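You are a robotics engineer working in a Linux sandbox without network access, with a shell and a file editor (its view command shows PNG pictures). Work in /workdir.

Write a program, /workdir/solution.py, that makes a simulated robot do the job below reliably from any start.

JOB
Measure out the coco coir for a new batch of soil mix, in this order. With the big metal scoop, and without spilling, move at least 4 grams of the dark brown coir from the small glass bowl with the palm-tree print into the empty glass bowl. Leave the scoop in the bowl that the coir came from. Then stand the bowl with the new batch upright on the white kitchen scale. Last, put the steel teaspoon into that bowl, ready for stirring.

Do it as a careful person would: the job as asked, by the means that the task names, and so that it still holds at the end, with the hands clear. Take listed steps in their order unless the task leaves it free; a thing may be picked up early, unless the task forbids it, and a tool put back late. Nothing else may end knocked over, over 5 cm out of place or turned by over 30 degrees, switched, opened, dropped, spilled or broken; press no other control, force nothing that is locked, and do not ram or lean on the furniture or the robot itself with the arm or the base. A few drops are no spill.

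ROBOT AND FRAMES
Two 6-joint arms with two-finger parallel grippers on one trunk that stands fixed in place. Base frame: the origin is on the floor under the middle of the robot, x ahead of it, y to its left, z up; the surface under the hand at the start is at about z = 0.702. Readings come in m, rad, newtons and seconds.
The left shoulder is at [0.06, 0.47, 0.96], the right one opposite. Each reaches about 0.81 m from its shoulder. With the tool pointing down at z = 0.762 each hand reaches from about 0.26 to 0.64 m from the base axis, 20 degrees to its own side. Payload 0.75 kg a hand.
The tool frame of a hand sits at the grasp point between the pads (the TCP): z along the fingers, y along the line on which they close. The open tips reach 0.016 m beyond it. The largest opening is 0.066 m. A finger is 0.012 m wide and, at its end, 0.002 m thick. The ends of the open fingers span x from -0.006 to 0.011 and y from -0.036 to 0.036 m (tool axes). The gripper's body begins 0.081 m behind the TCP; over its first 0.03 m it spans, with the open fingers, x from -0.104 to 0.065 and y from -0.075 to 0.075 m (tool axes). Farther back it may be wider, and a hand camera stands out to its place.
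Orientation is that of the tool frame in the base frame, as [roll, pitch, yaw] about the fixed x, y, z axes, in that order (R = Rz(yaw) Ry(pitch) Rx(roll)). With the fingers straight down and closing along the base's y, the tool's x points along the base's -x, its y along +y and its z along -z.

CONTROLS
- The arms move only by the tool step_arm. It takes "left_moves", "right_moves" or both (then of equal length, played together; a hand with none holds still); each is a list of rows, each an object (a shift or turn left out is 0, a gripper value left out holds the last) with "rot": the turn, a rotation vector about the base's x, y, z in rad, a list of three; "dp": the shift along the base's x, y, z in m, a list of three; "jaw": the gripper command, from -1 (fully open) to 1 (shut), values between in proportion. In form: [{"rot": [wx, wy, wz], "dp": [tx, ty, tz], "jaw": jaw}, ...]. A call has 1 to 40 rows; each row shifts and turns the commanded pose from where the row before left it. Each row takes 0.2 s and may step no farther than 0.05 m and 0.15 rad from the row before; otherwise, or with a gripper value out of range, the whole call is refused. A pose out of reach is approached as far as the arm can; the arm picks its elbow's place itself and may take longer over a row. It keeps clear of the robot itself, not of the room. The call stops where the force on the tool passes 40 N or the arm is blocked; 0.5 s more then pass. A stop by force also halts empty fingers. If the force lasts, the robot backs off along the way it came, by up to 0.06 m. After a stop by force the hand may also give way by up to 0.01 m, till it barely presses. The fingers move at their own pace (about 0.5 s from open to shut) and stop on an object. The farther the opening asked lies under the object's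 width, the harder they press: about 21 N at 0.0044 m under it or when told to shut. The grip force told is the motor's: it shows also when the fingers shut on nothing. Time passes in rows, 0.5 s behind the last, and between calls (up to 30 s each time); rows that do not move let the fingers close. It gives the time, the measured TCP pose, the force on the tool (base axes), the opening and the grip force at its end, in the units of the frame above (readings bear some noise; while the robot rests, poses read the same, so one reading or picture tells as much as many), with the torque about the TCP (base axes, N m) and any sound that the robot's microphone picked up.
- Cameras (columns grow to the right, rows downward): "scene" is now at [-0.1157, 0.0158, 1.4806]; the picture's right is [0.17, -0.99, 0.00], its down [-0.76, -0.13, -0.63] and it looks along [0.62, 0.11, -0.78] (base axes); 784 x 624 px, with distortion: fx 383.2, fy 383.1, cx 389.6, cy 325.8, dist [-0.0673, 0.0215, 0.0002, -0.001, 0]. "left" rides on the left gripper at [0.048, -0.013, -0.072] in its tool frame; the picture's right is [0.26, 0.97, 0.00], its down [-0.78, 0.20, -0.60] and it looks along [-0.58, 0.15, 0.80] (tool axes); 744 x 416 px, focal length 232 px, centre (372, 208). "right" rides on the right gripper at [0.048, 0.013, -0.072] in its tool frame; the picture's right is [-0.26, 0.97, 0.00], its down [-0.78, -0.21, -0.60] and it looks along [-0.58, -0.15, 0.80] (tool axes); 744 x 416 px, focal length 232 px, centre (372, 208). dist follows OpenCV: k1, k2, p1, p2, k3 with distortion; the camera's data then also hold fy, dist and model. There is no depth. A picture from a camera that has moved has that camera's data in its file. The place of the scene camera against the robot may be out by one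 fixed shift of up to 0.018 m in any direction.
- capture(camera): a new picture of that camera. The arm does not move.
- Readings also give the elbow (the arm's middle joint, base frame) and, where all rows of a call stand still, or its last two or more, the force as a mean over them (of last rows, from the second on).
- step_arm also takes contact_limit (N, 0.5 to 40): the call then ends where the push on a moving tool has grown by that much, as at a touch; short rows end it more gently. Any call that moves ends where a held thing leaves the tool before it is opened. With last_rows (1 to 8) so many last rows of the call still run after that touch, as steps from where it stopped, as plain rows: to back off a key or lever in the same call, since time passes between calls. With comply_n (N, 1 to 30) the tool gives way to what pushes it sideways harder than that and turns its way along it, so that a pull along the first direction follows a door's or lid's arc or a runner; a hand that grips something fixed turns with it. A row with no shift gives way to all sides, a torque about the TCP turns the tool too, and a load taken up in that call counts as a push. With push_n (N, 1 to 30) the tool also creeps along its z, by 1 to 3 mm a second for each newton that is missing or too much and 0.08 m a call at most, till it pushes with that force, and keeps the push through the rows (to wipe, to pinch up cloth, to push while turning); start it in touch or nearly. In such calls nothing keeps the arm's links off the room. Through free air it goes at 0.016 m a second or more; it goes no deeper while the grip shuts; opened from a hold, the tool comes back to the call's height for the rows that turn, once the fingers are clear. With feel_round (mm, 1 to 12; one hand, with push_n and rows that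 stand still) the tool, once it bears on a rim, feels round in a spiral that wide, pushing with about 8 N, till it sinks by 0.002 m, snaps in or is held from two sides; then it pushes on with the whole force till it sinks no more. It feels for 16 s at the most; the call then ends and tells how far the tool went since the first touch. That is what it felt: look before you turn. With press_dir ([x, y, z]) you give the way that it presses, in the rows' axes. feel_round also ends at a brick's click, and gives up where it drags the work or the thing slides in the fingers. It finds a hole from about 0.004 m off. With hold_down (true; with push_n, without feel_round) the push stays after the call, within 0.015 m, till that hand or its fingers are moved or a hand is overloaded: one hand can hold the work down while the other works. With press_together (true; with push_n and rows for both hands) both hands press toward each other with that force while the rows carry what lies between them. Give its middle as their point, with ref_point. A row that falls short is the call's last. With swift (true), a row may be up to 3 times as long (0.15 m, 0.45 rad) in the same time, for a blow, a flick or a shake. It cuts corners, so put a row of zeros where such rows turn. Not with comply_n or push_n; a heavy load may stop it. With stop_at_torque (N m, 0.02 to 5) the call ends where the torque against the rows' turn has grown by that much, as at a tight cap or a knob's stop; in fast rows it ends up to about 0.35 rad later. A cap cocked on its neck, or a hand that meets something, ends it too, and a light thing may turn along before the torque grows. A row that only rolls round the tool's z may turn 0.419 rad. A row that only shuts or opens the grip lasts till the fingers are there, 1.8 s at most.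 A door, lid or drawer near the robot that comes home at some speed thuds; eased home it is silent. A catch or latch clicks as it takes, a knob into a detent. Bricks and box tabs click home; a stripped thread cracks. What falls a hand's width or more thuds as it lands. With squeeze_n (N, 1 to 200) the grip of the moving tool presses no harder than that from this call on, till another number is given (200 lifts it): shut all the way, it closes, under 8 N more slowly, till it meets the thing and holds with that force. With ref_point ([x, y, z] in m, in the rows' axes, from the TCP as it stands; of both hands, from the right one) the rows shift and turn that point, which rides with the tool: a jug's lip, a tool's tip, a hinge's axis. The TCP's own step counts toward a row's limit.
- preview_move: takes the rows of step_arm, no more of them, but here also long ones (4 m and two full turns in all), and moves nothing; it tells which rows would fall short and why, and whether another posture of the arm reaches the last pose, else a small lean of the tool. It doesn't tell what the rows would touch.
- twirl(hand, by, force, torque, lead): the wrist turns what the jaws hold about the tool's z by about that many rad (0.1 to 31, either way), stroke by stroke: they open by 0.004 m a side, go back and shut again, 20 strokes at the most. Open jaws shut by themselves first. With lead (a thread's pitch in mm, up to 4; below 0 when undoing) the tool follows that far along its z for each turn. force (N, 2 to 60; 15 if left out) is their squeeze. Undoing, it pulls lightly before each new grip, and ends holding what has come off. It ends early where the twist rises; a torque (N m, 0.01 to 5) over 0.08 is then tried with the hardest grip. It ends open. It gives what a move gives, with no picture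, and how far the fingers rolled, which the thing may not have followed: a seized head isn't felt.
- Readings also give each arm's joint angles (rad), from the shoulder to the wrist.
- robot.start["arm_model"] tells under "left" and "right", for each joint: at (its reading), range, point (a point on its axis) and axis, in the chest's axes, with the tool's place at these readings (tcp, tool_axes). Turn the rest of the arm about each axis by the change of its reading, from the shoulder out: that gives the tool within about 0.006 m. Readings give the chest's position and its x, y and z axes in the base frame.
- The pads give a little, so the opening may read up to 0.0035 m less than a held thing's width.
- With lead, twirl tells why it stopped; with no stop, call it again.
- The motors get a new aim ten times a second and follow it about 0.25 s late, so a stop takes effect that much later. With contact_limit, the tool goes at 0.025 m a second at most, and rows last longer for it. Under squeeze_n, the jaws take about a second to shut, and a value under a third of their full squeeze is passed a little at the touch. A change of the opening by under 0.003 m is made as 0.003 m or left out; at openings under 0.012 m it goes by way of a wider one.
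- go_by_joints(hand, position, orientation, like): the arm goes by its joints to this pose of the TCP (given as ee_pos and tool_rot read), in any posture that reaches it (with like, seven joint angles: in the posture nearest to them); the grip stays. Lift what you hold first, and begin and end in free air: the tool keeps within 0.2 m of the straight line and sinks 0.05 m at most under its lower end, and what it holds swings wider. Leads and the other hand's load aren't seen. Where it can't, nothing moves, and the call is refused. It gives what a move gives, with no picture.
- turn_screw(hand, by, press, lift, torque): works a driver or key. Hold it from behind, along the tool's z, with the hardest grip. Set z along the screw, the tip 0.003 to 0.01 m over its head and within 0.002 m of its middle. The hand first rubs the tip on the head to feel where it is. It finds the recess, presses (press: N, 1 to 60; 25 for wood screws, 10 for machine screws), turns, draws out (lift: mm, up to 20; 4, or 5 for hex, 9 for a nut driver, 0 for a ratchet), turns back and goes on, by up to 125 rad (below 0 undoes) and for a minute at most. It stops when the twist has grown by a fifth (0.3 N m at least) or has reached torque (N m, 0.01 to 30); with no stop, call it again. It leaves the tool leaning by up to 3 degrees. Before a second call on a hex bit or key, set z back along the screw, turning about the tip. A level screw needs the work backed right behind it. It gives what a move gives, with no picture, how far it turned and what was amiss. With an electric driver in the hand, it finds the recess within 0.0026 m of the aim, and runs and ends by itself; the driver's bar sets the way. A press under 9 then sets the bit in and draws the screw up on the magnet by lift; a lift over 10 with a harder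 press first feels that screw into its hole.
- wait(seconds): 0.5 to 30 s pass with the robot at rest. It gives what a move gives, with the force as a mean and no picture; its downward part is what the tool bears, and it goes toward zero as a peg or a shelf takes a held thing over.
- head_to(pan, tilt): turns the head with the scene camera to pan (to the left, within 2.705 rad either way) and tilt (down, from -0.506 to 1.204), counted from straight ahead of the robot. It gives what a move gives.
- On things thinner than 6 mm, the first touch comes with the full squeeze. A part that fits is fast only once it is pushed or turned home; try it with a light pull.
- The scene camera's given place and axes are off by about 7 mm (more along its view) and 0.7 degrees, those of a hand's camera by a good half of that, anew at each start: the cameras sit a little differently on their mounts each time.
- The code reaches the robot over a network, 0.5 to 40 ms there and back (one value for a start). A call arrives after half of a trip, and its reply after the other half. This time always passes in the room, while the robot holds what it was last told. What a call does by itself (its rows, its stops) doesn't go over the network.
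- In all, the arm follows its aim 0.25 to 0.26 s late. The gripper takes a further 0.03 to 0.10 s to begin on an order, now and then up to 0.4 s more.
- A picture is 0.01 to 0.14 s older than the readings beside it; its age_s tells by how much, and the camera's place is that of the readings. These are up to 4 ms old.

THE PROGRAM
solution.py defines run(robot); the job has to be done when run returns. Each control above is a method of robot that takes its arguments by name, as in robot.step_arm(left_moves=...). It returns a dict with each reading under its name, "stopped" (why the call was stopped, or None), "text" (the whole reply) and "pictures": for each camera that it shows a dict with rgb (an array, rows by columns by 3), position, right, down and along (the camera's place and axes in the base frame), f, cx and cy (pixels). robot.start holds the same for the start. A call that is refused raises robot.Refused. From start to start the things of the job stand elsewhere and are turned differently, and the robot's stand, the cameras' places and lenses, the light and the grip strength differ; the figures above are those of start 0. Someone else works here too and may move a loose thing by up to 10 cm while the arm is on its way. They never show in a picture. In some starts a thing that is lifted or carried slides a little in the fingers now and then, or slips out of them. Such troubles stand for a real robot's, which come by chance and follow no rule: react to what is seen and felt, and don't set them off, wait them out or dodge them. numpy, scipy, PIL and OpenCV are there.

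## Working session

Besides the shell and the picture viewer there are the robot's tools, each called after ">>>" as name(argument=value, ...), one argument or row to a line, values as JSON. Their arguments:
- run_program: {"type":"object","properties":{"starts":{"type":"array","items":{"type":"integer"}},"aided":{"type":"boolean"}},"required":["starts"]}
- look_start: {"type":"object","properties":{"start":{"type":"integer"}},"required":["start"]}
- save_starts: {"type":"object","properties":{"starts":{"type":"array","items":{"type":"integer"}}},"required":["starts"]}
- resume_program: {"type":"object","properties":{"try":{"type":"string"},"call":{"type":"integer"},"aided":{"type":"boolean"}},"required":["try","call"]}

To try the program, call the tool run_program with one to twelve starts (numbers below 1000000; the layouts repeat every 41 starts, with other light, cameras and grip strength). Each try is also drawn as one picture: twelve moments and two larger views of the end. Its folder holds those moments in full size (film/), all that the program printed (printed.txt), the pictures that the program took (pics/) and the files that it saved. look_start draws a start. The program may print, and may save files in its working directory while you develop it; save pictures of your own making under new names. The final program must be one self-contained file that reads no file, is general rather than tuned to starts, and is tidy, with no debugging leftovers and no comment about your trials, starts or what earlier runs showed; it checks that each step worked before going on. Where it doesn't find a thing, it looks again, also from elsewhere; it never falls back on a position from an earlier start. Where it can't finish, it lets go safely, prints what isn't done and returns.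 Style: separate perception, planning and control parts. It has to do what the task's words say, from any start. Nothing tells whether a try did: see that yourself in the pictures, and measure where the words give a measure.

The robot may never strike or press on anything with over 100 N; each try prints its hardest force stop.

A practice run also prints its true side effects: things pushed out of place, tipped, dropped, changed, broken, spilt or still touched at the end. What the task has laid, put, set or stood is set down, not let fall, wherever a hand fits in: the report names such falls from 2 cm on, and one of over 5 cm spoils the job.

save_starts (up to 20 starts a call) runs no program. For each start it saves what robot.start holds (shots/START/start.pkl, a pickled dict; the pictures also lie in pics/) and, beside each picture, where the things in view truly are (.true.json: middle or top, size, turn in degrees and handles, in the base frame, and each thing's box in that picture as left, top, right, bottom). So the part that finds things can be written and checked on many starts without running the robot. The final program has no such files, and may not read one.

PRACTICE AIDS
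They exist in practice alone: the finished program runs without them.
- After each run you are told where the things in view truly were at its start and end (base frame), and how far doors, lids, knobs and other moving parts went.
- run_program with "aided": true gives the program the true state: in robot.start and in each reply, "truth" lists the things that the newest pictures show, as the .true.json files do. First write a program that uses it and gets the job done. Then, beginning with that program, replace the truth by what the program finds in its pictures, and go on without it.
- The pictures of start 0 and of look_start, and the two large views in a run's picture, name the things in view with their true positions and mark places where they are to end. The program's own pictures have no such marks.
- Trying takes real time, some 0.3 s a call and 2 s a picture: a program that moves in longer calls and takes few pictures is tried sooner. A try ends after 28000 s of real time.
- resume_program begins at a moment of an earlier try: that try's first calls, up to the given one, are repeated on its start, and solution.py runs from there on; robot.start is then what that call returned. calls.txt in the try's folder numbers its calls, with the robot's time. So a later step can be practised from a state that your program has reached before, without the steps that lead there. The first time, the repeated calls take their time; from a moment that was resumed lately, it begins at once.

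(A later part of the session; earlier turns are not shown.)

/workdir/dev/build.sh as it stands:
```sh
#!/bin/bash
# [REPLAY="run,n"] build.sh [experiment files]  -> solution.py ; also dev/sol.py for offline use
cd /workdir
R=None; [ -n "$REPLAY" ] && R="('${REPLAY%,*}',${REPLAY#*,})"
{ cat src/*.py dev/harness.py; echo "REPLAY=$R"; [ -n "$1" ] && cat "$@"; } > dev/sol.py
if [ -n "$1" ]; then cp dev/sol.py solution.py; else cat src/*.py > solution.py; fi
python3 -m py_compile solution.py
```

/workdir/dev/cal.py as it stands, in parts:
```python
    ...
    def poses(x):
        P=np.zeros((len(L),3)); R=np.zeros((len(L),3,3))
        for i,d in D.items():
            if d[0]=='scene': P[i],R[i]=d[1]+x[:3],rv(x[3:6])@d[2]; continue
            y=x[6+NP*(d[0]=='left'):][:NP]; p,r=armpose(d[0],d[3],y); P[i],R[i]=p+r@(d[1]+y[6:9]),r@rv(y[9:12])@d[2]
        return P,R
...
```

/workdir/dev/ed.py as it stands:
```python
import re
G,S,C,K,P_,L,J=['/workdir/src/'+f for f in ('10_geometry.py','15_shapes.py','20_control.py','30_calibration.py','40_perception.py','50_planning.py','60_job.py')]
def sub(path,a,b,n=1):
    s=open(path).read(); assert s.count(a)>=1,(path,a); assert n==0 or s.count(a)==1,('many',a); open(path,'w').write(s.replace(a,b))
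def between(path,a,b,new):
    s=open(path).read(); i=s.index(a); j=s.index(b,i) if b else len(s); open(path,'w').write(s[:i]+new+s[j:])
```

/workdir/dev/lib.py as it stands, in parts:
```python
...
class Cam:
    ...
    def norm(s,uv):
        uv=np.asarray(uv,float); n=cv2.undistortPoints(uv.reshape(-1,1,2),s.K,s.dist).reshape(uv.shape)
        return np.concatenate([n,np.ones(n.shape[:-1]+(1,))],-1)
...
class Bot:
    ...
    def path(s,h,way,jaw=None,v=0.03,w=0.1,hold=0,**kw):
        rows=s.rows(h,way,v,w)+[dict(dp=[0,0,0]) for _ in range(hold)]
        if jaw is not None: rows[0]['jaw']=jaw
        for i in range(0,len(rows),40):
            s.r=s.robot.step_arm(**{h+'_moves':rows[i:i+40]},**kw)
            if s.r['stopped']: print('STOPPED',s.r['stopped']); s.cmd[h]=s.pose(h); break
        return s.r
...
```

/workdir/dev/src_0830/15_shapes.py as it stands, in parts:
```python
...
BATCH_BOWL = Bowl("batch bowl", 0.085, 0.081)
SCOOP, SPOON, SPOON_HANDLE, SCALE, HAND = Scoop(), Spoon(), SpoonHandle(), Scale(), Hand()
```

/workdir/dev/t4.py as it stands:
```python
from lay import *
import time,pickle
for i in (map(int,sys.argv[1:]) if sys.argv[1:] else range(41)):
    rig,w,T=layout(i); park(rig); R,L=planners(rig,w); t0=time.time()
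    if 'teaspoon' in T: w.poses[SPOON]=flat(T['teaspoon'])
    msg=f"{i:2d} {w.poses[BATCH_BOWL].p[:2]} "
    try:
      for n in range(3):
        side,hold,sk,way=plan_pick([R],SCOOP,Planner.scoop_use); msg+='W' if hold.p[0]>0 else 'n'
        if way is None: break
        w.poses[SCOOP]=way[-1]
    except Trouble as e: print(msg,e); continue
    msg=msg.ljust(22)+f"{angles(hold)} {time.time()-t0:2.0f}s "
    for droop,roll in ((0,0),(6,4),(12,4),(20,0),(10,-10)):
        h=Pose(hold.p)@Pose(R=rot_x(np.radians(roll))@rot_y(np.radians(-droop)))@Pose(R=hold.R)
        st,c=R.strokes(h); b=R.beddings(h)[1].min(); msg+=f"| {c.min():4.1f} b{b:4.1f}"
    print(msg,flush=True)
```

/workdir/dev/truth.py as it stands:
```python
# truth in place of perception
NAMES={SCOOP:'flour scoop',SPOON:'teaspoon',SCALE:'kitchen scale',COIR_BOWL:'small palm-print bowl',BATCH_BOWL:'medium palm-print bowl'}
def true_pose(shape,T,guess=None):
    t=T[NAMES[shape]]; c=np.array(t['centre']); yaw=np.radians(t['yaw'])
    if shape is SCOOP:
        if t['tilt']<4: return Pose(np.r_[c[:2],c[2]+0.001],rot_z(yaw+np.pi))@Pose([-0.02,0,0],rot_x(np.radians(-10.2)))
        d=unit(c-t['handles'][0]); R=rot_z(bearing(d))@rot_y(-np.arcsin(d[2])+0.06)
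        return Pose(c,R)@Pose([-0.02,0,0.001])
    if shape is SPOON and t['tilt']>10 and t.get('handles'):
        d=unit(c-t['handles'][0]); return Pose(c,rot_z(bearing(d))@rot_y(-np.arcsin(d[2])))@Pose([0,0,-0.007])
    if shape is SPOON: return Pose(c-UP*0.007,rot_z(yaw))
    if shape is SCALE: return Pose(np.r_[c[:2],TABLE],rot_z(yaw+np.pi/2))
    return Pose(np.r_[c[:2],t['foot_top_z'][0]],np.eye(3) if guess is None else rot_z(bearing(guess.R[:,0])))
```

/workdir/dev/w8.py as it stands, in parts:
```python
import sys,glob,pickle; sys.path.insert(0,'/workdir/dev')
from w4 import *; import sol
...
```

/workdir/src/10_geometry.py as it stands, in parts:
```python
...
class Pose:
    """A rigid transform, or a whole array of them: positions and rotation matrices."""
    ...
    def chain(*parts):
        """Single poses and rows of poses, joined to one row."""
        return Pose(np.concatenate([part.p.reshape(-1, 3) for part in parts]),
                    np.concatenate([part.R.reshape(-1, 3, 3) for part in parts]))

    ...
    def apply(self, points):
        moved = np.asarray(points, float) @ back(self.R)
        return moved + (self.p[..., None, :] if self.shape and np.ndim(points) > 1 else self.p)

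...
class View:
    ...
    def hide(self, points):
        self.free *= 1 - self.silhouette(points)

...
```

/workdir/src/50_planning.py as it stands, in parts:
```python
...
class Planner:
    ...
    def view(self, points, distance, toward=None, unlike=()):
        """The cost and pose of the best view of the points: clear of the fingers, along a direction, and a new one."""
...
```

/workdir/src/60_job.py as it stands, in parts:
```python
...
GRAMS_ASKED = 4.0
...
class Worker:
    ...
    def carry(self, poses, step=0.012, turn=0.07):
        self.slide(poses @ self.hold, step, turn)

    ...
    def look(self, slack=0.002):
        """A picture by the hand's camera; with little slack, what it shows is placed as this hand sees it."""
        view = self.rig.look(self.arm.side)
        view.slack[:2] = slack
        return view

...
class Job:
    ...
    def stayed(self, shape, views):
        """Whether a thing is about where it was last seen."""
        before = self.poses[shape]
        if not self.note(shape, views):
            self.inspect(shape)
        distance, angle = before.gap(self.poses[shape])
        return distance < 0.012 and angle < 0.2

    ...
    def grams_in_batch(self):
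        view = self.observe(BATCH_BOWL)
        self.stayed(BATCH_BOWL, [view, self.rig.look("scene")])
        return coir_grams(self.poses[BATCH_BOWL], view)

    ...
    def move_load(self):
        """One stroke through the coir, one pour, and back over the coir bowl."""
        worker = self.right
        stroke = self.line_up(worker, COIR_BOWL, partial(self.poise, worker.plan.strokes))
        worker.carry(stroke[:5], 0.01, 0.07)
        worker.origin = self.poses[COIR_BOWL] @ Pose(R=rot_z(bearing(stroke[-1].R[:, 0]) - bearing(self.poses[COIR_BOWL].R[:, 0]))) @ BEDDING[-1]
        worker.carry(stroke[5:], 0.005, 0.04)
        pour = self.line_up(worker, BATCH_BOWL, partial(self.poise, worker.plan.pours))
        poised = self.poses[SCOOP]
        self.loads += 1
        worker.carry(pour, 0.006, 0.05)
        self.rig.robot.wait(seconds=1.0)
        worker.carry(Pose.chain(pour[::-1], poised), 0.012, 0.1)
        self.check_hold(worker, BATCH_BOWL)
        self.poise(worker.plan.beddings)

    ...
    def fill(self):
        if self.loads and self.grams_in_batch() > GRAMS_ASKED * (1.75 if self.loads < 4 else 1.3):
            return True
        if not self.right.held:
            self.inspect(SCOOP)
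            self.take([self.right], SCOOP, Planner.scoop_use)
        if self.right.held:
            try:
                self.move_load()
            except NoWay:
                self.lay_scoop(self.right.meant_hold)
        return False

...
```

```bash
cd /workdir && cat > /tmp/e2.py <<'EOF'
import sys; sys.path.insert(0,'/workdir/dev')
from ed import *
between(J,"        worker.carry(stroke[:5], 0.01, 0.07)","        pour = self.line_up",'''        dip, dig, rise = stroke[:5], stroke[5:11], stroke[11:]
        worker.carry(dip, 0.01, 0.07)
        worker.origin = dig[-1]
        worker.carry(Pose.chain(dig, rise), 0.005, 0.04)
''')
sub(J,"""        if self.loads and self.grams_in_batch() > GRAMS_ASKED * (1.75 if self.loads < 4 else 1.3):
            return True
""","""        scoop_away = np.linalg.norm((self.poses[SCOOP].apply(SCOOP.LOAD) - self.poses[BATCH_BOWL].p)[:2]) > BATCH_BOWL.radius
        if self.loads and scoop_away and self.grams_in_batch() > GRAMS_ASKED * (1.75 if self.loads < 4 else 1.3):
            return True
""")
sub(J,"""        self.stayed(BATCH_BOWL, [view, self.rig.look("scene")])
""","""        view.hide(self.poses[SCOOP].apply(SCOOP.hull))
        self.stayed(BATCH_BOWL, [view, self.rig.look("scene")])
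""")
EOF
python3 /tmp/e2.py && export OMP_NUM_THREADS=1 OPENBLAS_NUM_THREADS=1 && dev/build.sh dev/truth.py && sed -i 's/for droop,roll in ((0,0),(6,4),(12,4),(20,0),(10,-10)):/for droop,roll in ((0,0),(12,4),(22,0),(35,0),(10,-10)):/' dev/t4.py && (cd dev && (python3 t4.py $(seq 0 2 40) > /tmp/a.txt & python3 t4.py $(seq 1 2 40) > /tmp/b.txt; wait); sort -n /tmp/a.txt /tmp/b.txt)
```

```text
 0 [0.37 0.1 ] Wn     lean  30 roll -15 flip 0  9s |  1.3 b 0.3|  1.9 b 0.7|  inf b 0.9|  2.8 b 0.9|  2.8 b 1.0
 1 [ 0.42 -0.05] n    lean  10 roll  15 flip 0  7s |  0.9 b 1.2|  1.4 b 1.3|  1.6 b 0.4|  0.8 b 0.3|  1.4 b 0.2
 2 [ 0.391 -0.001] n  lean  10 roll  15 flip 0  7s |  1.1 b 0.8|  1.6 b 1.0|  1.3 b 0.5|  1.0 b 0.3|  1.4 b 0.2
 3 [0.42 0.05] n      lean  10 roll  15 flip 0  4s |  1.1 b 1.1|  1.6 b 0.9|  2.0 b 0.8|  inf b 0.4|  1.7 b 1.2
 4 [0.381 0.055] Wn   lean  30 roll   0 flip 0 11s |  0.8 b 0.2|  1.0 b 0.2|  1.5 b 0.2|  1.6 b 0.5|  1.2 b 0.3
 5 [0.37 0.  ] Wn     lean  30 roll   0 flip 0 13s |  0.8 b 0.2|  0.7 b 0.2|  1.0 b 0.2|  1.3 b 0.5|  1.3 b 0.3
 6 [0.37 0.05] n      lean  10 roll   0 flip 1  5s |  2.0 b 1.2|  1.4 b 0.4|  1.1 b 0.2|  0.9 b 0.2|  1.3 b 0.2
 7 [0.42 0.05] n      lean  10 roll  15 flip 1  4s |  1.3 b 1.1|  1.0 b 0.9|  1.4 b 0.8|  1.5 b 0.3|  1.1 b 1.3
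 8 [0.32 0.  ] n      lean  40 roll   0 flip 0  7s |  1.0 b 0.2|  1.0 b 0.3|  1.6 b 0.6|  inf b 1.2|  1.5 b 1.1
 9 [0.42 0.05] Wn     lean  10 roll  15 flip 0  9s |  1.1 b 1.1|  1.6 b 0.9|  2.0 b 0.8|  inf b 0.4|  1.7 b 1.2
10 [ 0.32 -0.05] n    lean  30 roll  15 flip 1  8s |  0.8 b 0.2|  0.9 b 0.3|  0.9 b 0.3|  2.1 b 0.8|  0.8 b 0.2
11 [ 0.37 -0.05] nn   lean  20 roll   0 flip 0 15s |  0.7 b 0.1|  0.7 b 0.2|  0.8 b 0.2|  1.2 b 0.3|  1.0 b 0.2
12 [0.37 0.1 ] Wn     lean  30 roll -15 flip 0  7s |  1.3 b 0.3|  1.9 b 0.7|  inf b 0.9|  2.8 b 0.9|  2.8 b 1.0
13 [0.37 0.  ] n      lean  20 roll   0 flip 1  7s |  1.0 b 0.1|  1.0 b 0.2|  1.0 b 0.2|  1.3 b 0.7|  1.5 b 0.2
14 [ 0.37 -0.05] Wn   lean  20 roll   0 flip 0 15s |  0.7 b 0.1|  0.7 b 0.2|  0.8 b 0.2|  1.2 b 0.3|  1.0 b 0.2
15 [0.42 0.15] n      lean  10 roll  30 flip 0  1s |  2.0 b 1.3|  2.5 b 1.1|  2.9 b 1.1|  inf b 1.3|  inf b 1.8
16 [0.37 0.  ] Wn     lean  30 roll   0 flip 0 12s |  0.8 b 0.2|  0.7 b 0.2|  1.0 b 0.2|  1.3 b 0.5|  1.3 b 0.3
17 [0.42 0.05] n      lean  20 roll   0 flip 1  5s |  0.7 b 0.3|  1.0 b 0.2|  0.9 b 0.2|  1.1 b 0.4|  0.9 b 0.2
18 [0.37 0.1 ] n      lean  10 roll  15 flip 0  4s |  1.9 b 0.9|  2.8 b 1.1|  3.5 b 1.0|  1.8 b 0.7|  2.1 b 1.1
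19 [0.37 0.  ] n      lean  20 roll   0 flip 0  6s |  1.1 b 0.1|  0.7 b 0.2|  0.8 b 0.2|  1.2 b 0.3|  1.0 b 0.2
20 [0.42 0.05] Wn     lean  20 roll   0 flip 1 11s |  0.7 b 0.2|  0.8 b 0.2|  0.8 b 0.2|  1.0 b 0.3|  0.8 b 0.2
21 [0.37 0.1 ] n      lean  30 roll -15 flip 0  3s |  1.3 b 0.3|  1.9 b 0.7|  inf b 0.9|  2.8 b 0.9|  2.8 b 1.0
22 [0.42 0.15] nn     lean  10 roll  30 flip 0  3s |  2.0 b 1.3|  2.5 b 1.1|  2.9 b 1.1|  inf b 1.3|  inf b 1.8
23 [0.37 0.1 ] n      lean  20 roll -15 flip 0  3s |  1.7 b 0.4|  1.2 b 0.2|  2.3 b 0.7|  inf b 0.9|  2.1 b 0.7
24 [0.321 0.056] Wn   lean  40 roll   0 flip 1 10s |  1.0 b 0.2|  1.0 b 0.2|  1.8 b 0.8|  inf b 0.9|  1.6 b 0.8
25 [0.37 0.  ] n      lean  30 roll   0 flip 0  6s |  0.8 b 0.2|  0.7 b 0.2|  1.0 b 0.2|  1.3 b 0.5|  1.3 b 0.3
26 [ 0.42 -0.05] Wn   lean  30 roll   0 flip 0 15s |  0.7 b 0.2|  0.9 b 0.2|  1.1 b 0.3|  1.4 b 0.3|  1.1 b 0.2
27 [0.42 0.05] n      lean  10 roll  15 flip 0  4s |  1.1 b 1.1|  1.6 b 0.9|  2.0 b 0.8|  inf b 0.4|  1.7 b 1.3
28 [0.37 0.  ] Wn     lean  30 roll   0 flip 0 14s |  0.8 b 0.2|  0.7 b 0.2|  1.0 b 0.2|  1.3 b 0.5|  1.3 b 0.3
29 [0.42 0.  ] Wn     lean  40 roll   0 flip 1 11s |  0.7 b 0.2|  0.8 b 0.2|  1.4 b 0.4|  inf b 0.8|  1.1 b 0.4
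30 [0.42 0.15] Wn     lean  10 roll  15 flip 0  4s |  1.5 b 1.5|  2.1 b 0.8|  2.8 b 0.9|  inf b 0.9|  inf b inf
31 [0.42 0.05] Wn     lean  10 roll  15 flip 0  9s |  1.1 b 1.1|  1.6 b 0.9|  2.0 b 0.8|  inf b 0.4|  1.7 b 1.2
32 [0.37 0.1 ] Wn     lean  30 roll -15 flip 0  8s |  1.3 b 0.3|  1.9 b 0.7|  inf b 0.9|  2.8 b 0.9|  2.8 b 1.0
33 [0.37 0.05] Wn     lean  40 roll   0 flip 1 10s |  0.9 b 0.2|  0.8 b 0.2|  1.8 b 0.8|  inf b 0.9|  1.4 b 0.9
34 [0.37 0.1 ] Wn     lean  30 roll -15 flip 0  8s |  1.3 b 0.3|  1.9 b 0.7|  inf b 0.9|  2.8 b 0.9|  2.8 b 1.0
35 [0.37 0.1 ] n      lean  30 roll -15 flip 0  4s |  1.3 b 0.3|  1.9 b 0.7|  inf b 0.9|  2.8 b 0.9|  2.8 b 1.0
36 [0.42 0.05] Wn     lean  10 roll  15 flip 0 10s |  1.1 b 1.1|  1.6 b 0.9|  2.0 b 0.8|  inf b 0.4|  1.7 b 1.2
37 [0.37 0.05] n      lean  30 roll   0 flip 0  6s |  0.9 b 0.2|  0.9 b 0.2|  1.7 b 0.3|  1.5 b 0.6|  1.5 b 0.4
38 [0.37 0.  ] Wn     lean  30 roll   0 flip 0 13s |  0.8 b 0.2|  0.7 b 0.2|  1.0 b 0.2|  1.3 b 0.5|  1.3 b 0.3
39 [0.37 0.  ] Wn     lean  30 roll   0 flip 0 14s |  0.8 b 0.2|  0.7 b 0.2|  1.0 b 0.2|  1.3 b 0.5|  1.3 b 0.3
40 [0.32 0.  ] Wn     lean  30 roll   0 flip 0 14s |  1.1 b 0.2|  0.8 b 0.2|  1.2 b 0.4|  1.8 b 0.6|  1.6 b 0.5
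```

```bash
cd /workdir && export OMP_NUM_THREADS=1 OPENBLAS_NUM_THREADS=1 && cat dev/dry.py | head -70; (cd dev && timeout 500 python3 dry.py 4 2>&1 | tail -15)
```

```text
# dry run with a perfect fake arm, to catch crashes before using the simulator
from lay import *
import sol
for i in map(int,sys.argv[1:]):
    rig,w,T=layout(i)
    class R(FakeRobot):
        Refused=type('Refused',(Exception,),{})
        def __init__(s,i):
            super().__init__(i); s.start['truth']=list(T.values()); s.r=dict(s.start)
        def step_arm(s,**k):
            for side in SIDES:
                for row in k.get(side+'_moves',[]):
                    s.r[side+'_ee_pos']=np.array(s.r[side+'_ee_pos'])+row.get('dp',0); s.r['clock']+=0.2
                    s.r[side+'_tool_rot']=(Rotation.from_rotvec(row.get('rot',[0,0,0]))*Rotation.from_euler('xyz',s.r[side+'_tool_rot'])).as_euler('xyz')
                    if 'jaw' in row: s.r[side+'_opening']=max(0.01,(1-row['jaw'])*0.033)
            s.r['stopped']=None; return dict(s.r,pictures={})
        def wait(s,**k): return s.step_arm()
        head_to=wait
        def capture(s,camera): return s.start
    sol.calibrate=lambda *a:None; sol.locate=lambda shape,poses,*a:poses[shape]; sol.dump=lambda *r:None
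    sol.find=lambda shape,*a:true_pose(shape,T); sol.in_hand=lambda s,g,*a:g; sol.coir_grams=lambda *a:9; C0=sol.Clutter.__init__; sol.Clutter.__init__=lambda s,p,v,C0=C0:C0(s,p,[])
    sol.Worker.grips=lambda s:True; sol.run(R(i)); print('ok')
  File "/workdir/dev/sol.py", line 1926, in achieve
    outcome = self.attempt(step)
  File "/workdir/dev/sol.py", line 1918, in attempt
    return action()
  File "/workdir/dev/sol.py", line 1668, in survey
    views = self.sweep()
  File "/workdir/dev/sol.py", line 1659, in sweep
    views.append(worker.look())
                 ~~~~~~~~~~~^^
  File "/workdir/dev/sol.py", line 1607, in look
    view = self.rig.look(self.arm.side)
  File "/workdir/dev/sol.py", line 2002, in _spy_look
    v=_look(self,name,*a,**k); v.n=self.robot.n; v.free0=np.packbits(v.free>0.5); v.truth=dict(self.robot.truth); v.tools={s:(a.pose(),a.opening()) for s,a in self.arms.items()}; VIEWS.append(v)
                                   ^^^^^^^^^^^^
AttributeError: 'R' object has no attribute 'n'
```

```bash
cd /workdir && export OMP_NUM_THREADS=1 OPENBLAS_NUM_THREADS=1 && dev/build.sh dev/truth.py dev/trace.py && (cd dev && timeout 500 python3 dry.py 4 2>&1 | tail -8; tail -30 out.txt | cut -c1-150)
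```

```text
   held teaspoon open 0.01 F [0. 0. 1.] hold [-13  -2  26] ypr[175  27 169] ([0.588, 0.11, 0.709], 0)
[258 v80 t318] check_hold batch bowl
   held teaspoon open 0.01 F [0. 0. 1.] hold [-13  -2  26] ypr[175  27 169] ([0.588, 0.11, 0.709], 0)
[271 v84 t332] release
[273 v84 t333] add_spoon
[273 v84 t333] inspect teaspoon
peak MB 387 cpu 33
oktail: cannot open 'out.txt' for reading: No such file or directory
```

>>> run_program(
  starts=[5,11,15,40,12,30,33,21],
  aided=true,
)

```text
start 5: the program ran to its end; ended at 1137 s after 557 calls; force stops 1, the hardest at 40 N; side effects: none; picture: runs/029_start5/film.png
truly, at the start (base frame, m): flour scoop middle [0.235, -0.21, 0.723], turned -124.0 degrees; small palm-print bowl middle [0.46, -0.17, 0.738], turned -90.0 degrees; medium palm-print bowl middle [0.37, 0.0, 0.742], turned -90.0 degrees; kitchen scale pan top [0.338, 0.19, 0.72], turned -90.0 degrees; teaspoon middle [0.578, 0.045, 0.709], turned 21.0 degrees; kitchen scale tare button middle [0.234, 0.135, 0.721], slid to -0.0 (shut 0.0, open 0.002); kitchen scale middle [0.32, 0.19, 0.711], turned -90.0 degrees; small nursery pot middle [0.495, -0.37, 0.744], turned -90.0 degrees
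truly, at the end (base frame, m): flour scoop middle [0.434, -0.214, 0.789], turned -118.0 degrees; small palm-print bowl middle [0.46, -0.17, 0.738], turned -90.0 degrees; medium palm-print bowl middle [0.337, 0.188, 0.76], turned -92.0 degrees; kitchen scale pan top [0.338, 0.19, 0.72], turned -90.0 degrees; teaspoon middle [0.328, 0.199, 0.759], turned -42.0 degrees; small nursery pot middle [0.495, -0.37, 0.744], turned -90.0 degrees; wooden spoon middle [0.25, -0.65, 0.71], turned -90.0 degrees; plain glass tumbler middle [0.515, 0.375, 0.745], turned -20.0 degrees; measuring jug middle [0.5, -0.8, 0.774], turned -70.0 degrees
truly, parts that move: kitchen scale tare button slides from 0 (shut) to 2 (open) mm: -0 at the start, -0 to -0 on the way, -0 at the end
T: 149 the right arm stopped: stopped in row 27 (right hand): the force on th
g=5.5 g=6.7 g=6.9 g=8.4

start 11: the program ran to its end; ended at 1123 s after 511 calls; force stops 0; side effects: none; picture: runs/029_start11/film.png
truly, at the start (base frame, m): flour scoop middle [0.293, -0.381, 0.723], turned 113.0 degrees; small palm-print bowl middle [0.46, -0.22, 0.738], turned -90.0 degrees; medium palm-print bowl middle [0.37, -0.05, 0.742], turned -90.0 degrees; kitchen scale pan top [0.338, 0.14, 0.72], turned -90.0 degrees; teaspoon middle [0.48, 0.05, 0.709], turned -90.0 degrees; kitchen scale middle [0.32, 0.14, 0.711], turned -90.0 degrees; kitchen scale tare button middle [0.234, 0.085, 0.721], slid to -0.0 (shut 0.0, open 0.002); small nursery pot middle [0.495, -0.42, 0.744], turned -90.0 degrees; potted climbing plant middle [0.69, -0.37, 0.815], turned -90.0 degrees; small flamingo bowl middle [0.61, 0.195, 0.738], turned -35.0 degrees; plain glass tumbler middle [0.515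, 0.325, 0.745], turned -20.0 degrees
truly, at the end (base frame, m): flour scoop middle [0.417, -0.191, 0.79], turned 150.0 degrees; small palm-print bowl middle [0.46, -0.22, 0.738], turned -90.0 degrees; medium palm-print bowl middle [0.337, 0.137, 0.76], turned -93.0 degrees; kitchen scale pan top [0.338, 0.14, 0.72], turned -90.0 degrees; teaspoon middle [0.33, 0.149, 0.76], turned -41.0 degrees; small nursery pot middle [0.495, -0.42, 0.744], turned -90.0 degrees; wooden spoon middle [0.25, -0.7, 0.71], turned -90.0 degrees; plain glass tumbler middle [0.515, 0.325, 0.745], turned -20.0 degrees
truly, parts that move: kitchen scale tare button slides from 0 (shut) to 2 (open) mm: -0 at the start, -0 to -0 on the way, -0 at the end
g=5.7 g=6.6 g=6.9 g=9.1 T: 456 the left arm stopped: stopped in row 4 (left hand): the force on the t

start 15: the program ran to its end; ended at 1006 s after 508 calls; force stops 0; side effects: none; picture: runs/029_start15/film.png
truly, at the start (base frame, m): flour scoop middle [0.274, -0.17, 0.723], turned -75.0 degrees; small palm-print bowl middle [0.51, -0.02, 0.738], turned -90.0 degrees; medium palm-print bowl middle [0.42, 0.15, 0.742], turned -90.0 degrees; kitchen scale pan top [0.388, 0.34, 0.72], turned -90.0 degrees; teaspoon middle [0.638, 0.153, 0.709], turned 103.0 degrees; small nursery pot middle [0.545, -0.22, 0.744], turned -90.0 degrees; kitchen scale tare button middle [0.284, 0.285, 0.721], slid to -0.0 (shut 0.0, open 0.002); kitchen scale middle [0.37, 0.34, 0.711], turned -90.0 degrees; potted climbing plant middle [0.74, -0.17, 0.815], turned -90.0 degrees
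truly, at the end (base frame, m): flour scoop middle [0.464, 0.005, 0.79], turned 152.0 degrees; small palm-print bowl middle [0.51, -0.02, 0.738], turned -90.0 degrees; medium palm-print bowl middle [0.387, 0.336, 0.76], turned -88.0 degrees; kitchen scale pan top [0.388, 0.34, 0.72], turned -90.0 degrees; teaspoon middle [0.381, 0.349, 0.759], turned -66.0 degrees; wooden spoon middle [0.3, -0.5, 0.71], turned -90.0 degrees; measuring jug middle [0.55, -0.65, 0.774], turned -70.0 degrees; kitchen scale middle [0.37, 0.34, 0.711], turned -90.0 degrees; plain glass tumbler middle [0.565, 0.525, 0.745], turned -20.0 degrees; kitchen scale tare button middle [0.284, 0.285, 0.721], slid to -0.0 (shut 0.0, open 0.002)
truly, parts that move: kitchen scale tare button slides from 0 (shut) to 2 (open) mm: -0 at the start, -0 to -0 on the way, -0 at the end; plant mister bottle trigger turns from 0 (shut) to 20 (open) degrees: -0 at the start, -0 to -0 on the way, -0 at the end
g=0.1 g=5.6 g=6.8 g=8.1

start 40: the program ran to its end; ended at 1036 s after 444 calls; force stops 0; side effects: none; picture: runs/029_start40/film.png
truly, at the start (base frame, m): flour scoop middle [0.232, -0.257, 0.723], turned -122.0 degrees; small palm-print bowl middle [0.41, -0.17, 0.738], turned -90.0 degrees; medium palm-print bowl middle [0.32, 0.0, 0.742], turned -90.0 degrees; kitchen scale pan top [0.288, 0.19, 0.72], turned -90.0 degrees; teaspoon middle [0.54, 0.096, 0.709], turned 178.0 degrees; kitchen scale middle [0.27, 0.19, 0.711], turned -90.0 degrees; small nursery pot middle [0.445, -0.37, 0.744], turned -90.0 degrees; small flamingo bowl middle [0.56, 0.245, 0.738], turned -35.0 degrees; plain glass tumbler middle [0.465, 0.375, 0.745], turned -20.0 degrees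; potted climbing plant middle [0.64, -0.32, 0.815], turned -90.0 degrees
truly, at the end (base frame, m): flour scoop middle [0.371, -0.211, 0.792], turned -116.0 degrees; small palm-print bowl middle [0.41, -0.17, 0.738], turned -91.0 degrees; medium palm-print bowl middle [0.32, 0.0, 0.742], turned -90.0 degrees; kitchen scale pan top [0.288, 0.19, 0.72], turned -90.0 degrees; teaspoon middle [0.54, 0.096, 0.709], turned 178.0 degrees; small nursery pot middle [0.445, -0.37, 0.744], turned -90.0 degrees; plain glass tumbler middle [0.465, 0.375, 0.745], turned -20.0 degrees; wooden spoon middle [0.2, -0.65, 0.71], turned -90.0 degrees; measuring jug middle [0.45, -0.8, 0.774], turned -70.0 degrees; palm-print tumbler middle [0.59, 0.385, 0.745], turned 0.0 degrees
truly, parts that move: kitchen scale tare button slides from 0 (shut) to 2 (open) mm: -0 at the start, -0 to -0 on the way, -0 at the end
g=0.7 T: 237 the scoop isn't seen in the hand
T: 259 the scoop isn't seen in the hand
T: 279 the scoop isn't seen in the hand
T: 299 the scoop isn't seen in the hand
T: 319 the scoop isn't seen in the hand
T: 339 the scoop isn't seen in the hand
T: 359 the scoop isn't seen in the hand
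T: 379 the scoop isn't seen in the hand
T: 399 the scoop isn't seen in the hand
T: 419 the scoop isn't seen in the hand
Stopped, since the scoop isn't seen in the hand. Not done: moving the coir into the empty bowl; leaving the scoop in the coir bowl; standing the batch on the scale; putting the teaspoon in.
T: 439 the scoop isn't seen in the hand

start 12: the program ran to its end; ended at 947 s after 482 calls; force stops 0; side effects: none; picture: runs/029_start12/film.png
truly, at the start (base frame, m): flour scoop middle [0.258, -0.123, 0.723], turned 162.0 degrees; small palm-print bowl middle [0.46, -0.07, 0.738], turned -90.0 degrees; medium palm-print bowl middle [0.37, 0.1, 0.742], turned -90.0 degrees; kitchen scale pan top [0.338, 0.29, 0.72], turned -90.0 degrees; teaspoon middle [0.557, 0.107, 0.709], turned 57.0 degrees; small nursery pot middle [0.495, -0.27, 0.744], turned -90.0 degrees; potted climbing plant middle [0.69, -0.22, 0.815], turned -90.0 degrees; kitchen scale middle [0.32, 0.29, 0.711], turned -90.0 degrees; small flamingo bowl middle [0.61, 0.345, 0.738], turned -35.0 degrees; plain glass tumbler middle [0.515, 0.475, 0.745], turned -20.0 degrees
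truly, at the end (base frame, m): flour scoop middle [0.409, -0.072, 0.788], turned -177.0 degrees; small palm-print bowl middle [0.46, -0.07, 0.738], turned -90.0 degrees; medium palm-print bowl middle [0.336, 0.291, 0.76], turned -101.0 degrees; kitchen scale pan top [0.338, 0.29, 0.72], turned -90.0 degrees; teaspoon middle [0.624, 0.036, 0.709], turned 62.0 degrees; wooden spoon middle [0.25, -0.55, 0.71], turned -90.0 degrees; measuring jug middle [0.5, -0.7, 0.774], turned -70.0 degrees; plain glass tumbler middle [0.515, 0.475, 0.745], turned -20.0 degrees; kitchen scale middle [0.32, 0.29, 0.711], turned -90.0 degrees; small nursery pot middle [0.495, -0.27, 0.744], turned -90.0 degrees
truly, parts that move: kitchen scale tare button slides from 0 (shut) to 2 (open) mm: -0 at the start, -0 to -0 on the way, -0 at the end
g=5.2 g=6.7 g=8.7 T: 401 the teaspoon isn't where it was
T: 411 the teaspoon can't be picked up where it lies
T: 418 the teaspoon can't be picked up where it lies
T: 425 the teaspoon can't be picked up where it lies
T: 432 the teaspoon can't be picked up where it lies
T: 439 the teaspoon can't be picked up where it lies
T: 446 the teaspoon can't be picked up where it lies
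T: 453 the teaspoon can't be picked up where it lies
T: 460 the teaspoon can't be picked up where it lies
T: 467 the teaspoon can't be picked up where it lies
T: 474 the teaspoon can't be picked up where it lies
T: 481 the teaspoon can't be picked up where it lies
Stopped, since the teaspoon can't be picked up where it lies. Not done: putting the teaspoon in.

start 30: the program ran to its end; ended at 859 s after 454 calls; force stops 0; side effects: none; picture: runs/029_start30/film.png
truly, at the start (base frame, m): flour scoop middle [0.271, -0.134, 0.723], turned 125.0 degrees; small palm-print bowl middle [0.486, -0.038, 0.738], turned -87.0 degrees; medium palm-print bowl middle [0.42, 0.15, 0.742], turned -90.0 degrees; kitchen scale pan top [0.388, 0.34, 0.72], turned -90.0 degrees; teaspoon middle [0.636, 0.205, 0.709], turned -29.0 degrees; kitchen scale tare button middle [0.284, 0.285, 0.721], slid to -0.0 (shut 0.0, open 0.002); kitchen scale middle [0.37, 0.34, 0.711], turned -90.0 degrees; small nursery pot middle [0.545, -0.22, 0.744], turned -90.0 degrees; potted climbing plant middle [0.74, -0.17, 0.815], turned -90.0 degrees
truly, at the end (base frame, m): flour scoop middle [0.441, -0.013, 0.79], turned 152.0 degrees; small palm-print bowl middle [0.486, -0.038, 0.738], turned -87.0 degrees; medium palm-print bowl middle [0.391, 0.339, 0.76], turned -87.0 degrees; kitchen scale pan top [0.388, 0.34, 0.72], turned -90.0 degrees; teaspoon middle [0.384, 0.35, 0.76], turned -36.0 degrees; wooden spoon middle [0.3, -0.5, 0.71], turned -90.0 degrees; measuring jug middle [0.55, -0.65, 0.774], turned -70.0 degrees; kitchen scale middle [0.37, 0.34, 0.711], turned -90.0 degrees; plain glass tumbler middle [0.565, 0.525, 0.745], turned -20.0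 degrees; kitchen scale tare button middle [0.284, 0.285, 0.721], slid to -0.0 (shut 0.0, open 0.002)
truly, parts that move: kitchen scale tare button slides from 0 (shut) to 2 (open) mm: -0 at the start, -0 to -0 on the way, -0 at the end
g=2.5 g=4.6 g=7.3 T: 400 the teaspoon isn't in the fingers

start 33: the program ran to its end; ended at 948 s after 456 calls; force stops 0; side effects: none; picture: runs/029_start33/film.png
truly, at the start (base frame, m): flour scoop middle [0.252, -0.184, 0.723], turned -147.0 degrees; small palm-print bowl middle [0.46, -0.12, 0.738], turned -90.0 degrees; medium palm-print bowl middle [0.37, 0.05, 0.742], turned -90.0 degrees; kitchen scale pan top [0.338, 0.24, 0.72], turned -90.0 degrees; teaspoon middle [0.48, 0.15, 0.709], turned -90.0 degrees; kitchen scale middle [0.32, 0.24, 0.711], turned -90.0 degrees; kitchen scale tare button middle [0.234, 0.185, 0.721], slid to -0.0 (shut 0.0, open 0.002); small nursery pot middle [0.495, -0.32, 0.744], turned -90.0 degrees; plain glass tumbler middle [0.515, 0.425, 0.745], turned -20.0 degrees; small flamingo bowl middle [0.61, 0.295, 0.738], turned -35.0 degrees; potted climbing plant middle [0.69, -0.27, 0.815], turned -90.0 degrees; palm-print tumbler middle [0.64, 0.435, 0.745], turned 0.0 degrees
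truly, at the end (base frame, m): flour scoop middle [0.414, -0.096, 0.79], turned 151.0 degrees; small palm-print bowl middle [0.46, -0.12, 0.738], turned -90.0 degrees; medium palm-print bowl middle [0.337, 0.238, 0.76], turned -87.0 degrees; kitchen scale pan top [0.338, 0.24, 0.72], turned -90.0 degrees; teaspoon middle [0.325, 0.233, 0.76], turned 11.0 degrees; wooden spoon middle [0.25, -0.6, 0.71], turned -90.0 degrees; plain glass tumbler middle [0.515, 0.425, 0.745], turned -20.0 degrees; measuring jug middle [0.5, -0.75, 0.774], turned -70.0 degrees; small nursery pot middle [0.495, -0.32, 0.744], turned -90.0 degrees; kitchen scale middle [0.32, 0.24, 0.711], turned -90.0 degrees
truly, parts that move: kitchen scale tare button slides from 0 (shut) to 2 (open) mm: -0 at the start, -0 to -0 on the way, -0 at the end
T: 66 the scoop isn't where it was
g=4.9 g=6.5 g=7.2

start 21: the program ran to its end; ended at 721 s after 355 calls; force stops 0; side effects: none; picture: runs/029_start21/film.png
truly, at the start (base frame, m): flour scoop middle [0.25, -0.157, 0.723], turned -4.0 degrees; small palm-print bowl middle [0.46, -0.07, 0.738], turned -90.0 degrees; medium palm-print bowl middle [0.37, 0.1, 0.742], turned -90.0 degrees; kitchen scale pan top [0.338, 0.29, 0.72], turned -90.0 degrees; teaspoon middle [0.581, 0.134, 0.709], turned 22.0 degrees; kitchen scale middle [0.32, 0.29, 0.711], turned -90.0 degrees; kitchen scale tare button middle [0.234, 0.235, 0.721], slid to -0.0 (shut 0.0, open 0.002); small nursery pot middle [0.495, -0.27, 0.744], turned -90.0 degrees; potted climbing plant middle [0.69, -0.22, 0.815], turned -90.0 degrees; small flamingo bowl middle [0.61, 0.345, 0.738], turned -35.0 degrees; plain glass tumbler middle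 [0.515, 0.475, 0.745], turned -20.0 degrees
truly, at the end (base frame, m): flour scoop middle [0.41, -0.055, 0.79], turned 165.0 degrees; small palm-print bowl middle [0.46, -0.07, 0.738], turned -90.0 degrees; medium palm-print bowl middle [0.335, 0.291, 0.76], turned -101.0 degrees; kitchen scale pan top [0.338, 0.29, 0.72], turned -90.0 degrees; teaspoon middle [0.322, 0.295, 0.76], turned -33.0 degrees; wooden spoon middle [0.25, -0.55, 0.71], turned -90.0 degrees; plain glass tumbler middle [0.515, 0.475, 0.745], turned -20.0 degrees; measuring jug middle [0.5, -0.7, 0.774], turned -70.0 degrees; kitchen scale middle [0.32, 0.29, 0.711], turned -90.0 degrees; small nursery pot middle [0.495, -0.27, 0.744], turned -90.0 degrees
truly, parts that move: kitchen scale tare button slides from 0 (shut) to 2 (open) mm: -0 at the start, -0 to -0 on the way, -0 at the end
g=3.3 g=7.1
```

```bash
cd /workdir && cat dev/disp.py dev/w4.py; grep -v "^   #" runs/029_start40/out.txt | sed -n 1,60p | cut -c1-170
```

```text
import sys; sys.path.insert(0,'/workdir/dev')
from sol import *; from mont import montage
ims=[];lab=[]
for run in sys.argv[1:]:
    V,D=load(run); best=None
    for k,v in enumerate(V):
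        b=v.truth.get('medium palm-print bowl')
        if v.name=='scene' or not b or 'kitchen scale' not in v.truth or b['tilt']>1 or not 0.755<b['centre'][2]<0.7615: continue
        S=true_pose(SCALE,v.truth); B=true_pose(BATCH_BOWL,v.truth)
        if 'teaspoon' in v.truth and v.truth['teaspoon']['centre'][2]>0.72: continue
        u=v.project(S.apply([[-0.088,0.01,0.018]]))[0]
        if 60<u[0]<680 and 20<u[1]<130: best=v,S,B
    if best is None: continue
    v,S,B=best; a,b=np.meshgrid(np.arange(0.1,-0.12,-0.0007),np.arange(0.09,-0.09,-0.0007),indexing='ij')
    ims.append(v.sample(v.rgb,S.apply(np.stack([a,b,0*a+0.018],-1)))[...,::-1].copy()); lab.append(run)
montage(ims,6,'view/m1.png',1,lab)
import sys,glob,pickle; sys.path.insert(0,'/workdir/dev')
from sol import *; from mont import montage
def some(run,ids):
    D=pickle.load(open(f'/workdir/runs/{run}/log.pkl','rb')); out=[]
    for k in ids:
        d=D['views'][k]
        v=View.__new__(View); v.__dict__.update(d); v.pose=Pose(*d['pose']); v.mount=Pose(*d['mount'])
        v.rgb=cv2.imdecode(D['calls'][d['n']-1][2]['pictures'][d['name']]['rgb'],1)
        v.free=np.unpackbits(d['free'])[:v.rgb[...,0].size].reshape(v.rgb.shape[:2]).astype(np.float32)
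        v.tools={s:(Pose(t[0],t[1]),t[2]) for s,t in d['tools'].items()}; out.append(v)
    return out,D
if __name__=='__main__':
    ids=[int(x) for x in sys.argv[2:]]
    V,D=some(sys.argv[1],ids)
    montage([(v.rgb if v.name!='scene' else v.rgb[100:516,20:764])[...,::-1] for v in V],2,'/workdir/view/a.png',1.0,[f'{k} {v.name} call {v.n}' for k,v in zip(ids,V)])
[0 v0 t0] survey
[54 v17 t90] fill
[54 v17 t90] inspect scoop
[61 v20 t122] take scoop
[61 v20 t122] grasp scoop
   -> right open 0.0029 planned [ 60 -36  14] ypr[180   0 170] err [-0.529 -0.016 -0.374]
[73 v22 t147] release
   MOVED 74 flour scoop [0.262, -0.293, 0.723] -90.0 -> [0.26, -0.293, 0.723] -90.0 tilt 0
[75 v22 t150] fill
[75 v22 t150] inspect scoop
[83 v25 t162] take scoop
[83 v25 t162] grasp scoop
   -> right open 0.0165 planned [-16   0   0] ypr[157  34 143] err [ 0.967 -1.829  3.627]
[95 v27 t184] move_load
[95 v27 t184] check_hold coir bowl
   held scoop open 0.0162 F [ 2. -0. -7.] hold [-17  -4   0] ypr[154  34 138] ([0.263, -0.292, 0.845], 2)
[106 v31 t205] check_hold coir bowl
   held scoop open 0.0162 F [-1. -0.  3.] hold [-18  -5   1] ypr[154  33 137] ([0.35, -0.227, 0.827], 16)
[121 v35 t239] check_hold batch bowl
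   held scoop open 0.0162 F [  3.   1. -10.] hold [-19  -5   2] ypr[154  32 138] ([0.35, -0.229, 0.833], 16)
[132 v39 t260] check_hold batch bowl
   held scoop open 0.0162 F [-2. -2.  4.] hold [-18  -5   1] ypr[154  33 138] ([0.3, -0.082, 0.831], 16)
[148 v43 t301] check_hold batch bowl
   held scoop open 0.0162 F [-2. -1.  4.] hold [-21  -5   1] ypr[150  34 134] ([0.299, -0.078, 0.828], 13)
[159 v47 t326] fill
[159 v47 t326] grams_in_batch
   grams 0.6688
[163 v49 t330] move_load
[163 v49 t330] check_hold coir bowl
   held scoop open 0.0162 F [ 1. -1.  6.] hold [-20  -5   1] ypr[149  33 134] ([0.336, -0.209, 0.829], 15)
[174 v53 t351] check_hold coir bowl
   held scoop open 0.0159 F [-3.  0.  3.] hold [-20  -5   1] ypr[148  34 133] ([0.349, -0.228, 0.828], 16)
[189 v57 t386] check_hold batch bowl
   held scoop open 0.0159 F [  2.  -1. -10.] hold [-21  -5   0] ypr[138  43 117] ([0.348, -0.224, 0.827], 11)
[201 v61 t410] check_hold batch bowl
   held scoop open 0.0159 F [ 4.  2. -8.] hold [-21  -7  -1] ypr[136  45 120] ([0.33, -0.081, 0.825], 5)
[217 v65 t448] check_hold batch bowl
   TROUBLE 237 the scoop isn't seen in the hand
[239 v73 t502] fill
[239 v73 t502] move_load
[239 v73 t502] check_hold coir bowl
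   TROUBLE 259 the scoop isn't seen in the hand
[259 v81 t542] fill
[259 v81 t542] move_load
[259 v81 t542] check_hold coir bowl
   TROUBLE 279 the scoop isn't seen in the hand
[279 v89 t594] fill
[279 v89 t594] move_load
[279 v89 t594] check_hold coir bowl
   TROUBLE 299 the scoop isn't seen in the hand
[299 v97 t647] fill
[299 v97 t647] move_load
[299 v97 t647] check_hold coir bowl
   TROUBLE 319 the scoop isn't seen in the hand
[319 v105 t699] fill
[319 v105 t699] move_load
[319 v105 t699] check_hold coir bowl
   TROUBLE 339 the scoop isn't seen in the hand
[339 v113 t752] fill
[339 v113 t752] move_load
```

View /workdir/runs/029_start40/film.png

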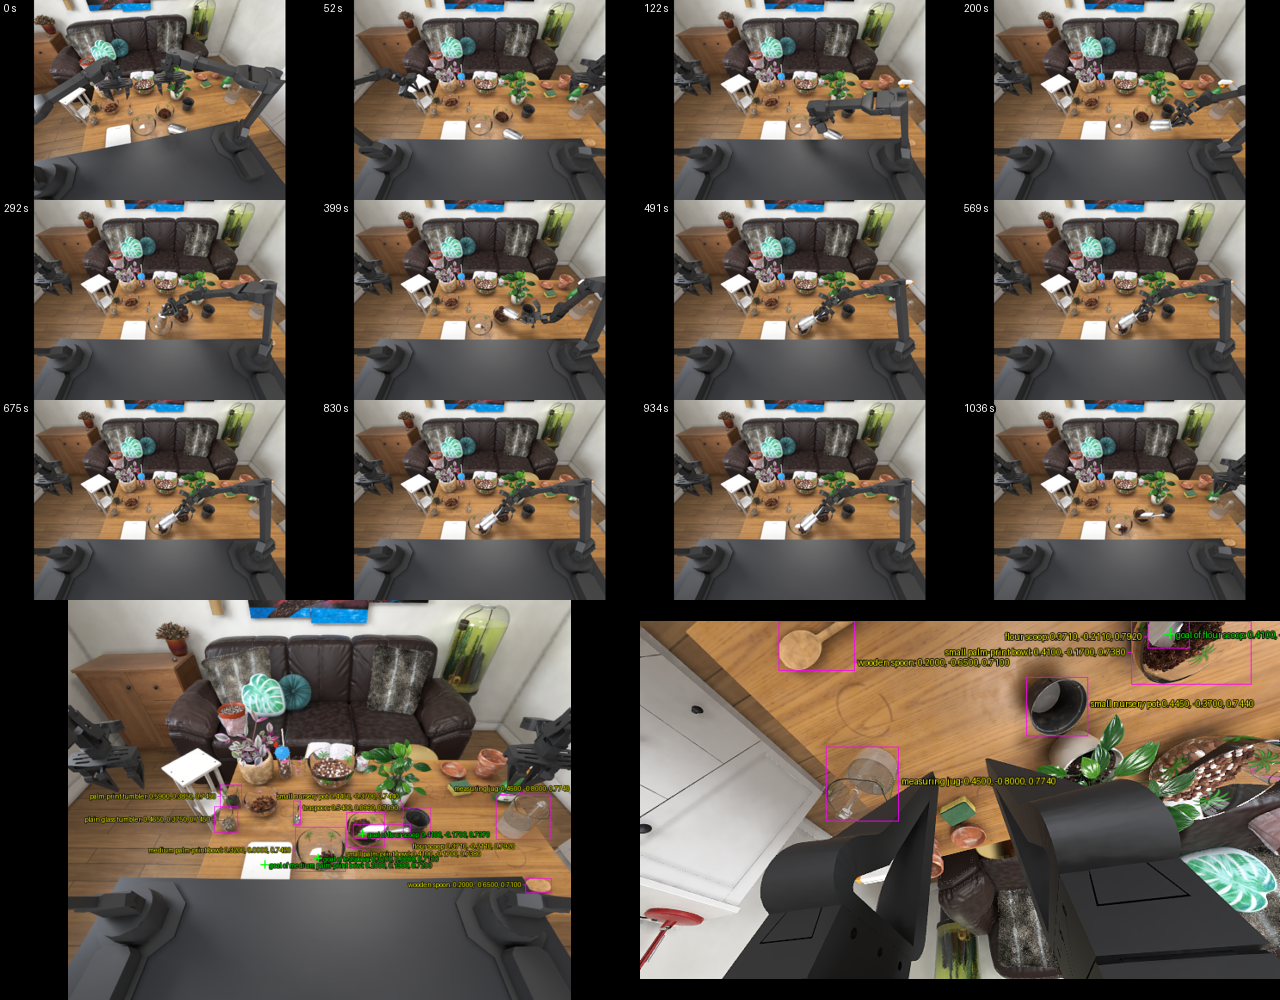

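```bash
cd /workdir && export OMP_NUM_THREADS=1 OPENBLAS_NUM_THREADS=1 && dev/build.sh dev/truth.py && grep "^   #" runs/029_start40/out.txt | sed -n 20,40p | cut -c1-170; cat dev/w5.py dev/w8.py; python3 dev/w4.py 029_start40 65 66 67 68 69 70; python3 dev/disp.py 029_start5 029_start11 029_start15 029_start12 029_start30 029_start33 029_start21
```

```text
   #19 in_hand scoop v49-52 [ 323 -219  829] ypr[ 30 -10  -1] ev 0.50/362 other 0.15/350 moved [-1  0  0] 1deg 0.6s
   #20 locate coir bowl v49-52 [ 415 -168  702] ypr[0 0 0] ev 0.47/214 other 0.09/181 moved [ 0 -1  0] 0deg 0.2s
   #21 in_hand scoop v53-56 [ 340 -241  828] ypr[45 -9  0] ev 0.45/340 other 0.17/332 moved [ 0  0 -1] 1deg 0.6s
   #22 locate coir bowl v53-56 [ 416 -167  702] ypr[0 0 0] ev 0.39/235 other 0.09/149 moved [0 1 0] 0deg 0.2s
   #23 in_hand scoop v57-60 [ 342 -240  827] ypr[45  5 -5] ev 0.31/341 other 0.18/302 moved [  1   1 -10] 15deg 0.6s
   #24 locate batch bowl v57-60 [324   2 702] ypr[0 0 0] ev 0.46/265 other 0.09/207 moved [0 0 1] 0deg 0.2s
   #25 in_hand scoop v61-64 [340 -99 828] ypr[103   9  -9] ev 0.32/300 other 0.15/320 moved [-4 -2  0] 5deg 0.5s
   #26 locate batch bowl v61-64 [324   2 702] ypr[0 0 0] ev 0.56/219 other 0.09/177 moved [1 0 0] 0deg 0.2s
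   #27 in_hand scoop v65-68 None ev - other 0.21/385  6.0s
   #28 in_hand scoop v65-72 None ev - other 0.21/482  8.9s
   #29 in_hand scoop v73-76 None ev - other 0.22/355  5.7s
   #30 in_hand scoop v73-80 None ev - other 0.21/446  8.3s
   #31 in_hand scoop v81-84 None ev - other 0.21/350  6.4s
   #32 in_hand scoop v81-88 None ev - other 0.19/584  9.1s
   #33 in_hand scoop v89-92 None ev - other 0.20/325  6.5s
   #34 in_hand scoop v89-96 None ev - other 0.19/480  8.9s
   #35 in_hand scoop v97-100 None ev - other 0.22/306  5.8s
   #36 in_hand scoop v97-104 None ev - other 0.19/483  9.3s
   #37 in_hand scoop v105-108 None ev - other 0.20/321  6.3s
   #38 in_hand scoop v105-112 None ev - other 0.19/488  8.9s
   #39 in_hand scoop v113-116 None ev - other 0.21/310  5.6s
import sys,glob,pickle; sys.path.insert(0,'/workdir/dev')
from sol import *
def show(run,a,b,name='flour scoop',side='right'):
    D=pickle.load(open(f'/workdir/runs/{run}/log.pkl','rb')); last=None
    for k,(n,kw,r) in enumerate(D['calls'],1):
        if not a<=k<=b or f'{side}_ee_pos' not in r: continue
        T=Pose(r[f'{side}_ee_pos'],Rotation.from_euler('xyz',r[f'{side}_tool_rot']).as_matrix())
        t=[x for x in r.get('truth') or [] if x['name']==name]
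        s=''
        if t and t[0].get('handles'):
            t=t[0]; c=T.inv().apply(np.array(t['centre'])); h=T.inv().apply(np.array(t['handles'][0])); d=unit(c-h)
            s=f"c {np.round(c*1000)} h {np.round(h*1000)} ang {np.degrees(np.arctan2(d[2],abs(d[0]))):.0f} tilt {t['tilt']} z {t['centre'][2]}"
        rows=len(kw.get(f'{side}_moves',[]))
        if rows: print(k,f"t{r['clock']:.0f}",n,rows,'op',r[f'{side}_opening'],'gf',r[f'{side}_gripper_force'],'F',r[f'{side}_contact_force'],'M',r[f'{side}_ft_torque'],s,r['stopped'] or '',[l for l in r['text'].split('\n') if 'sound' in l or 'hear' in l])
if __name__=='__main__': show(sys.argv[1],int(sys.argv[2]),int(sys.argv[3]))
import sys,glob,pickle; sys.path.insert(0,'/workdir/dev')
from w4 import *; import sol
for run in sys.argv[1:]:
    D=pickle.load(open(f'/workdir/runs/{run}/log.pkl','rb')); s=run+' '; n=0
    gains={nm:white_balance(View(p,nm)) for nm,p in sol._unpack(D['start'])['pictures'].items()}
    for name,sh,args,ids,res in D['fits']:
        if name!='in_hand' or sh!='scoop' or n>=5: continue
        n+=1; V,_=some(run,ids)
        for v in V: v.rgb=cv2.transform(v.rgb,np.diag(gains[v.name]))
        g,grip=Pose(*args[0]),Pose(*args[1]); full=in_hand(SCOOP,g,grip,V); own=in_hand(SCOOP,g,grip,V[2:])
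        f=lambda a,b:'None' if a is None or b is None else f'{np.degrees(a.gap(b)[1]):.0f}'
        t=V[-1].truth['flour scoop']; d=unit(np.array(t['centre'])-t['handles'][0])
        s+=f"| moved {f(g,full)} own {f(own,full)} truth {np.degrees(np.arccos(d@full.R[:,0])) if full else -1:.0f} "
    print(s,flush=True)
```

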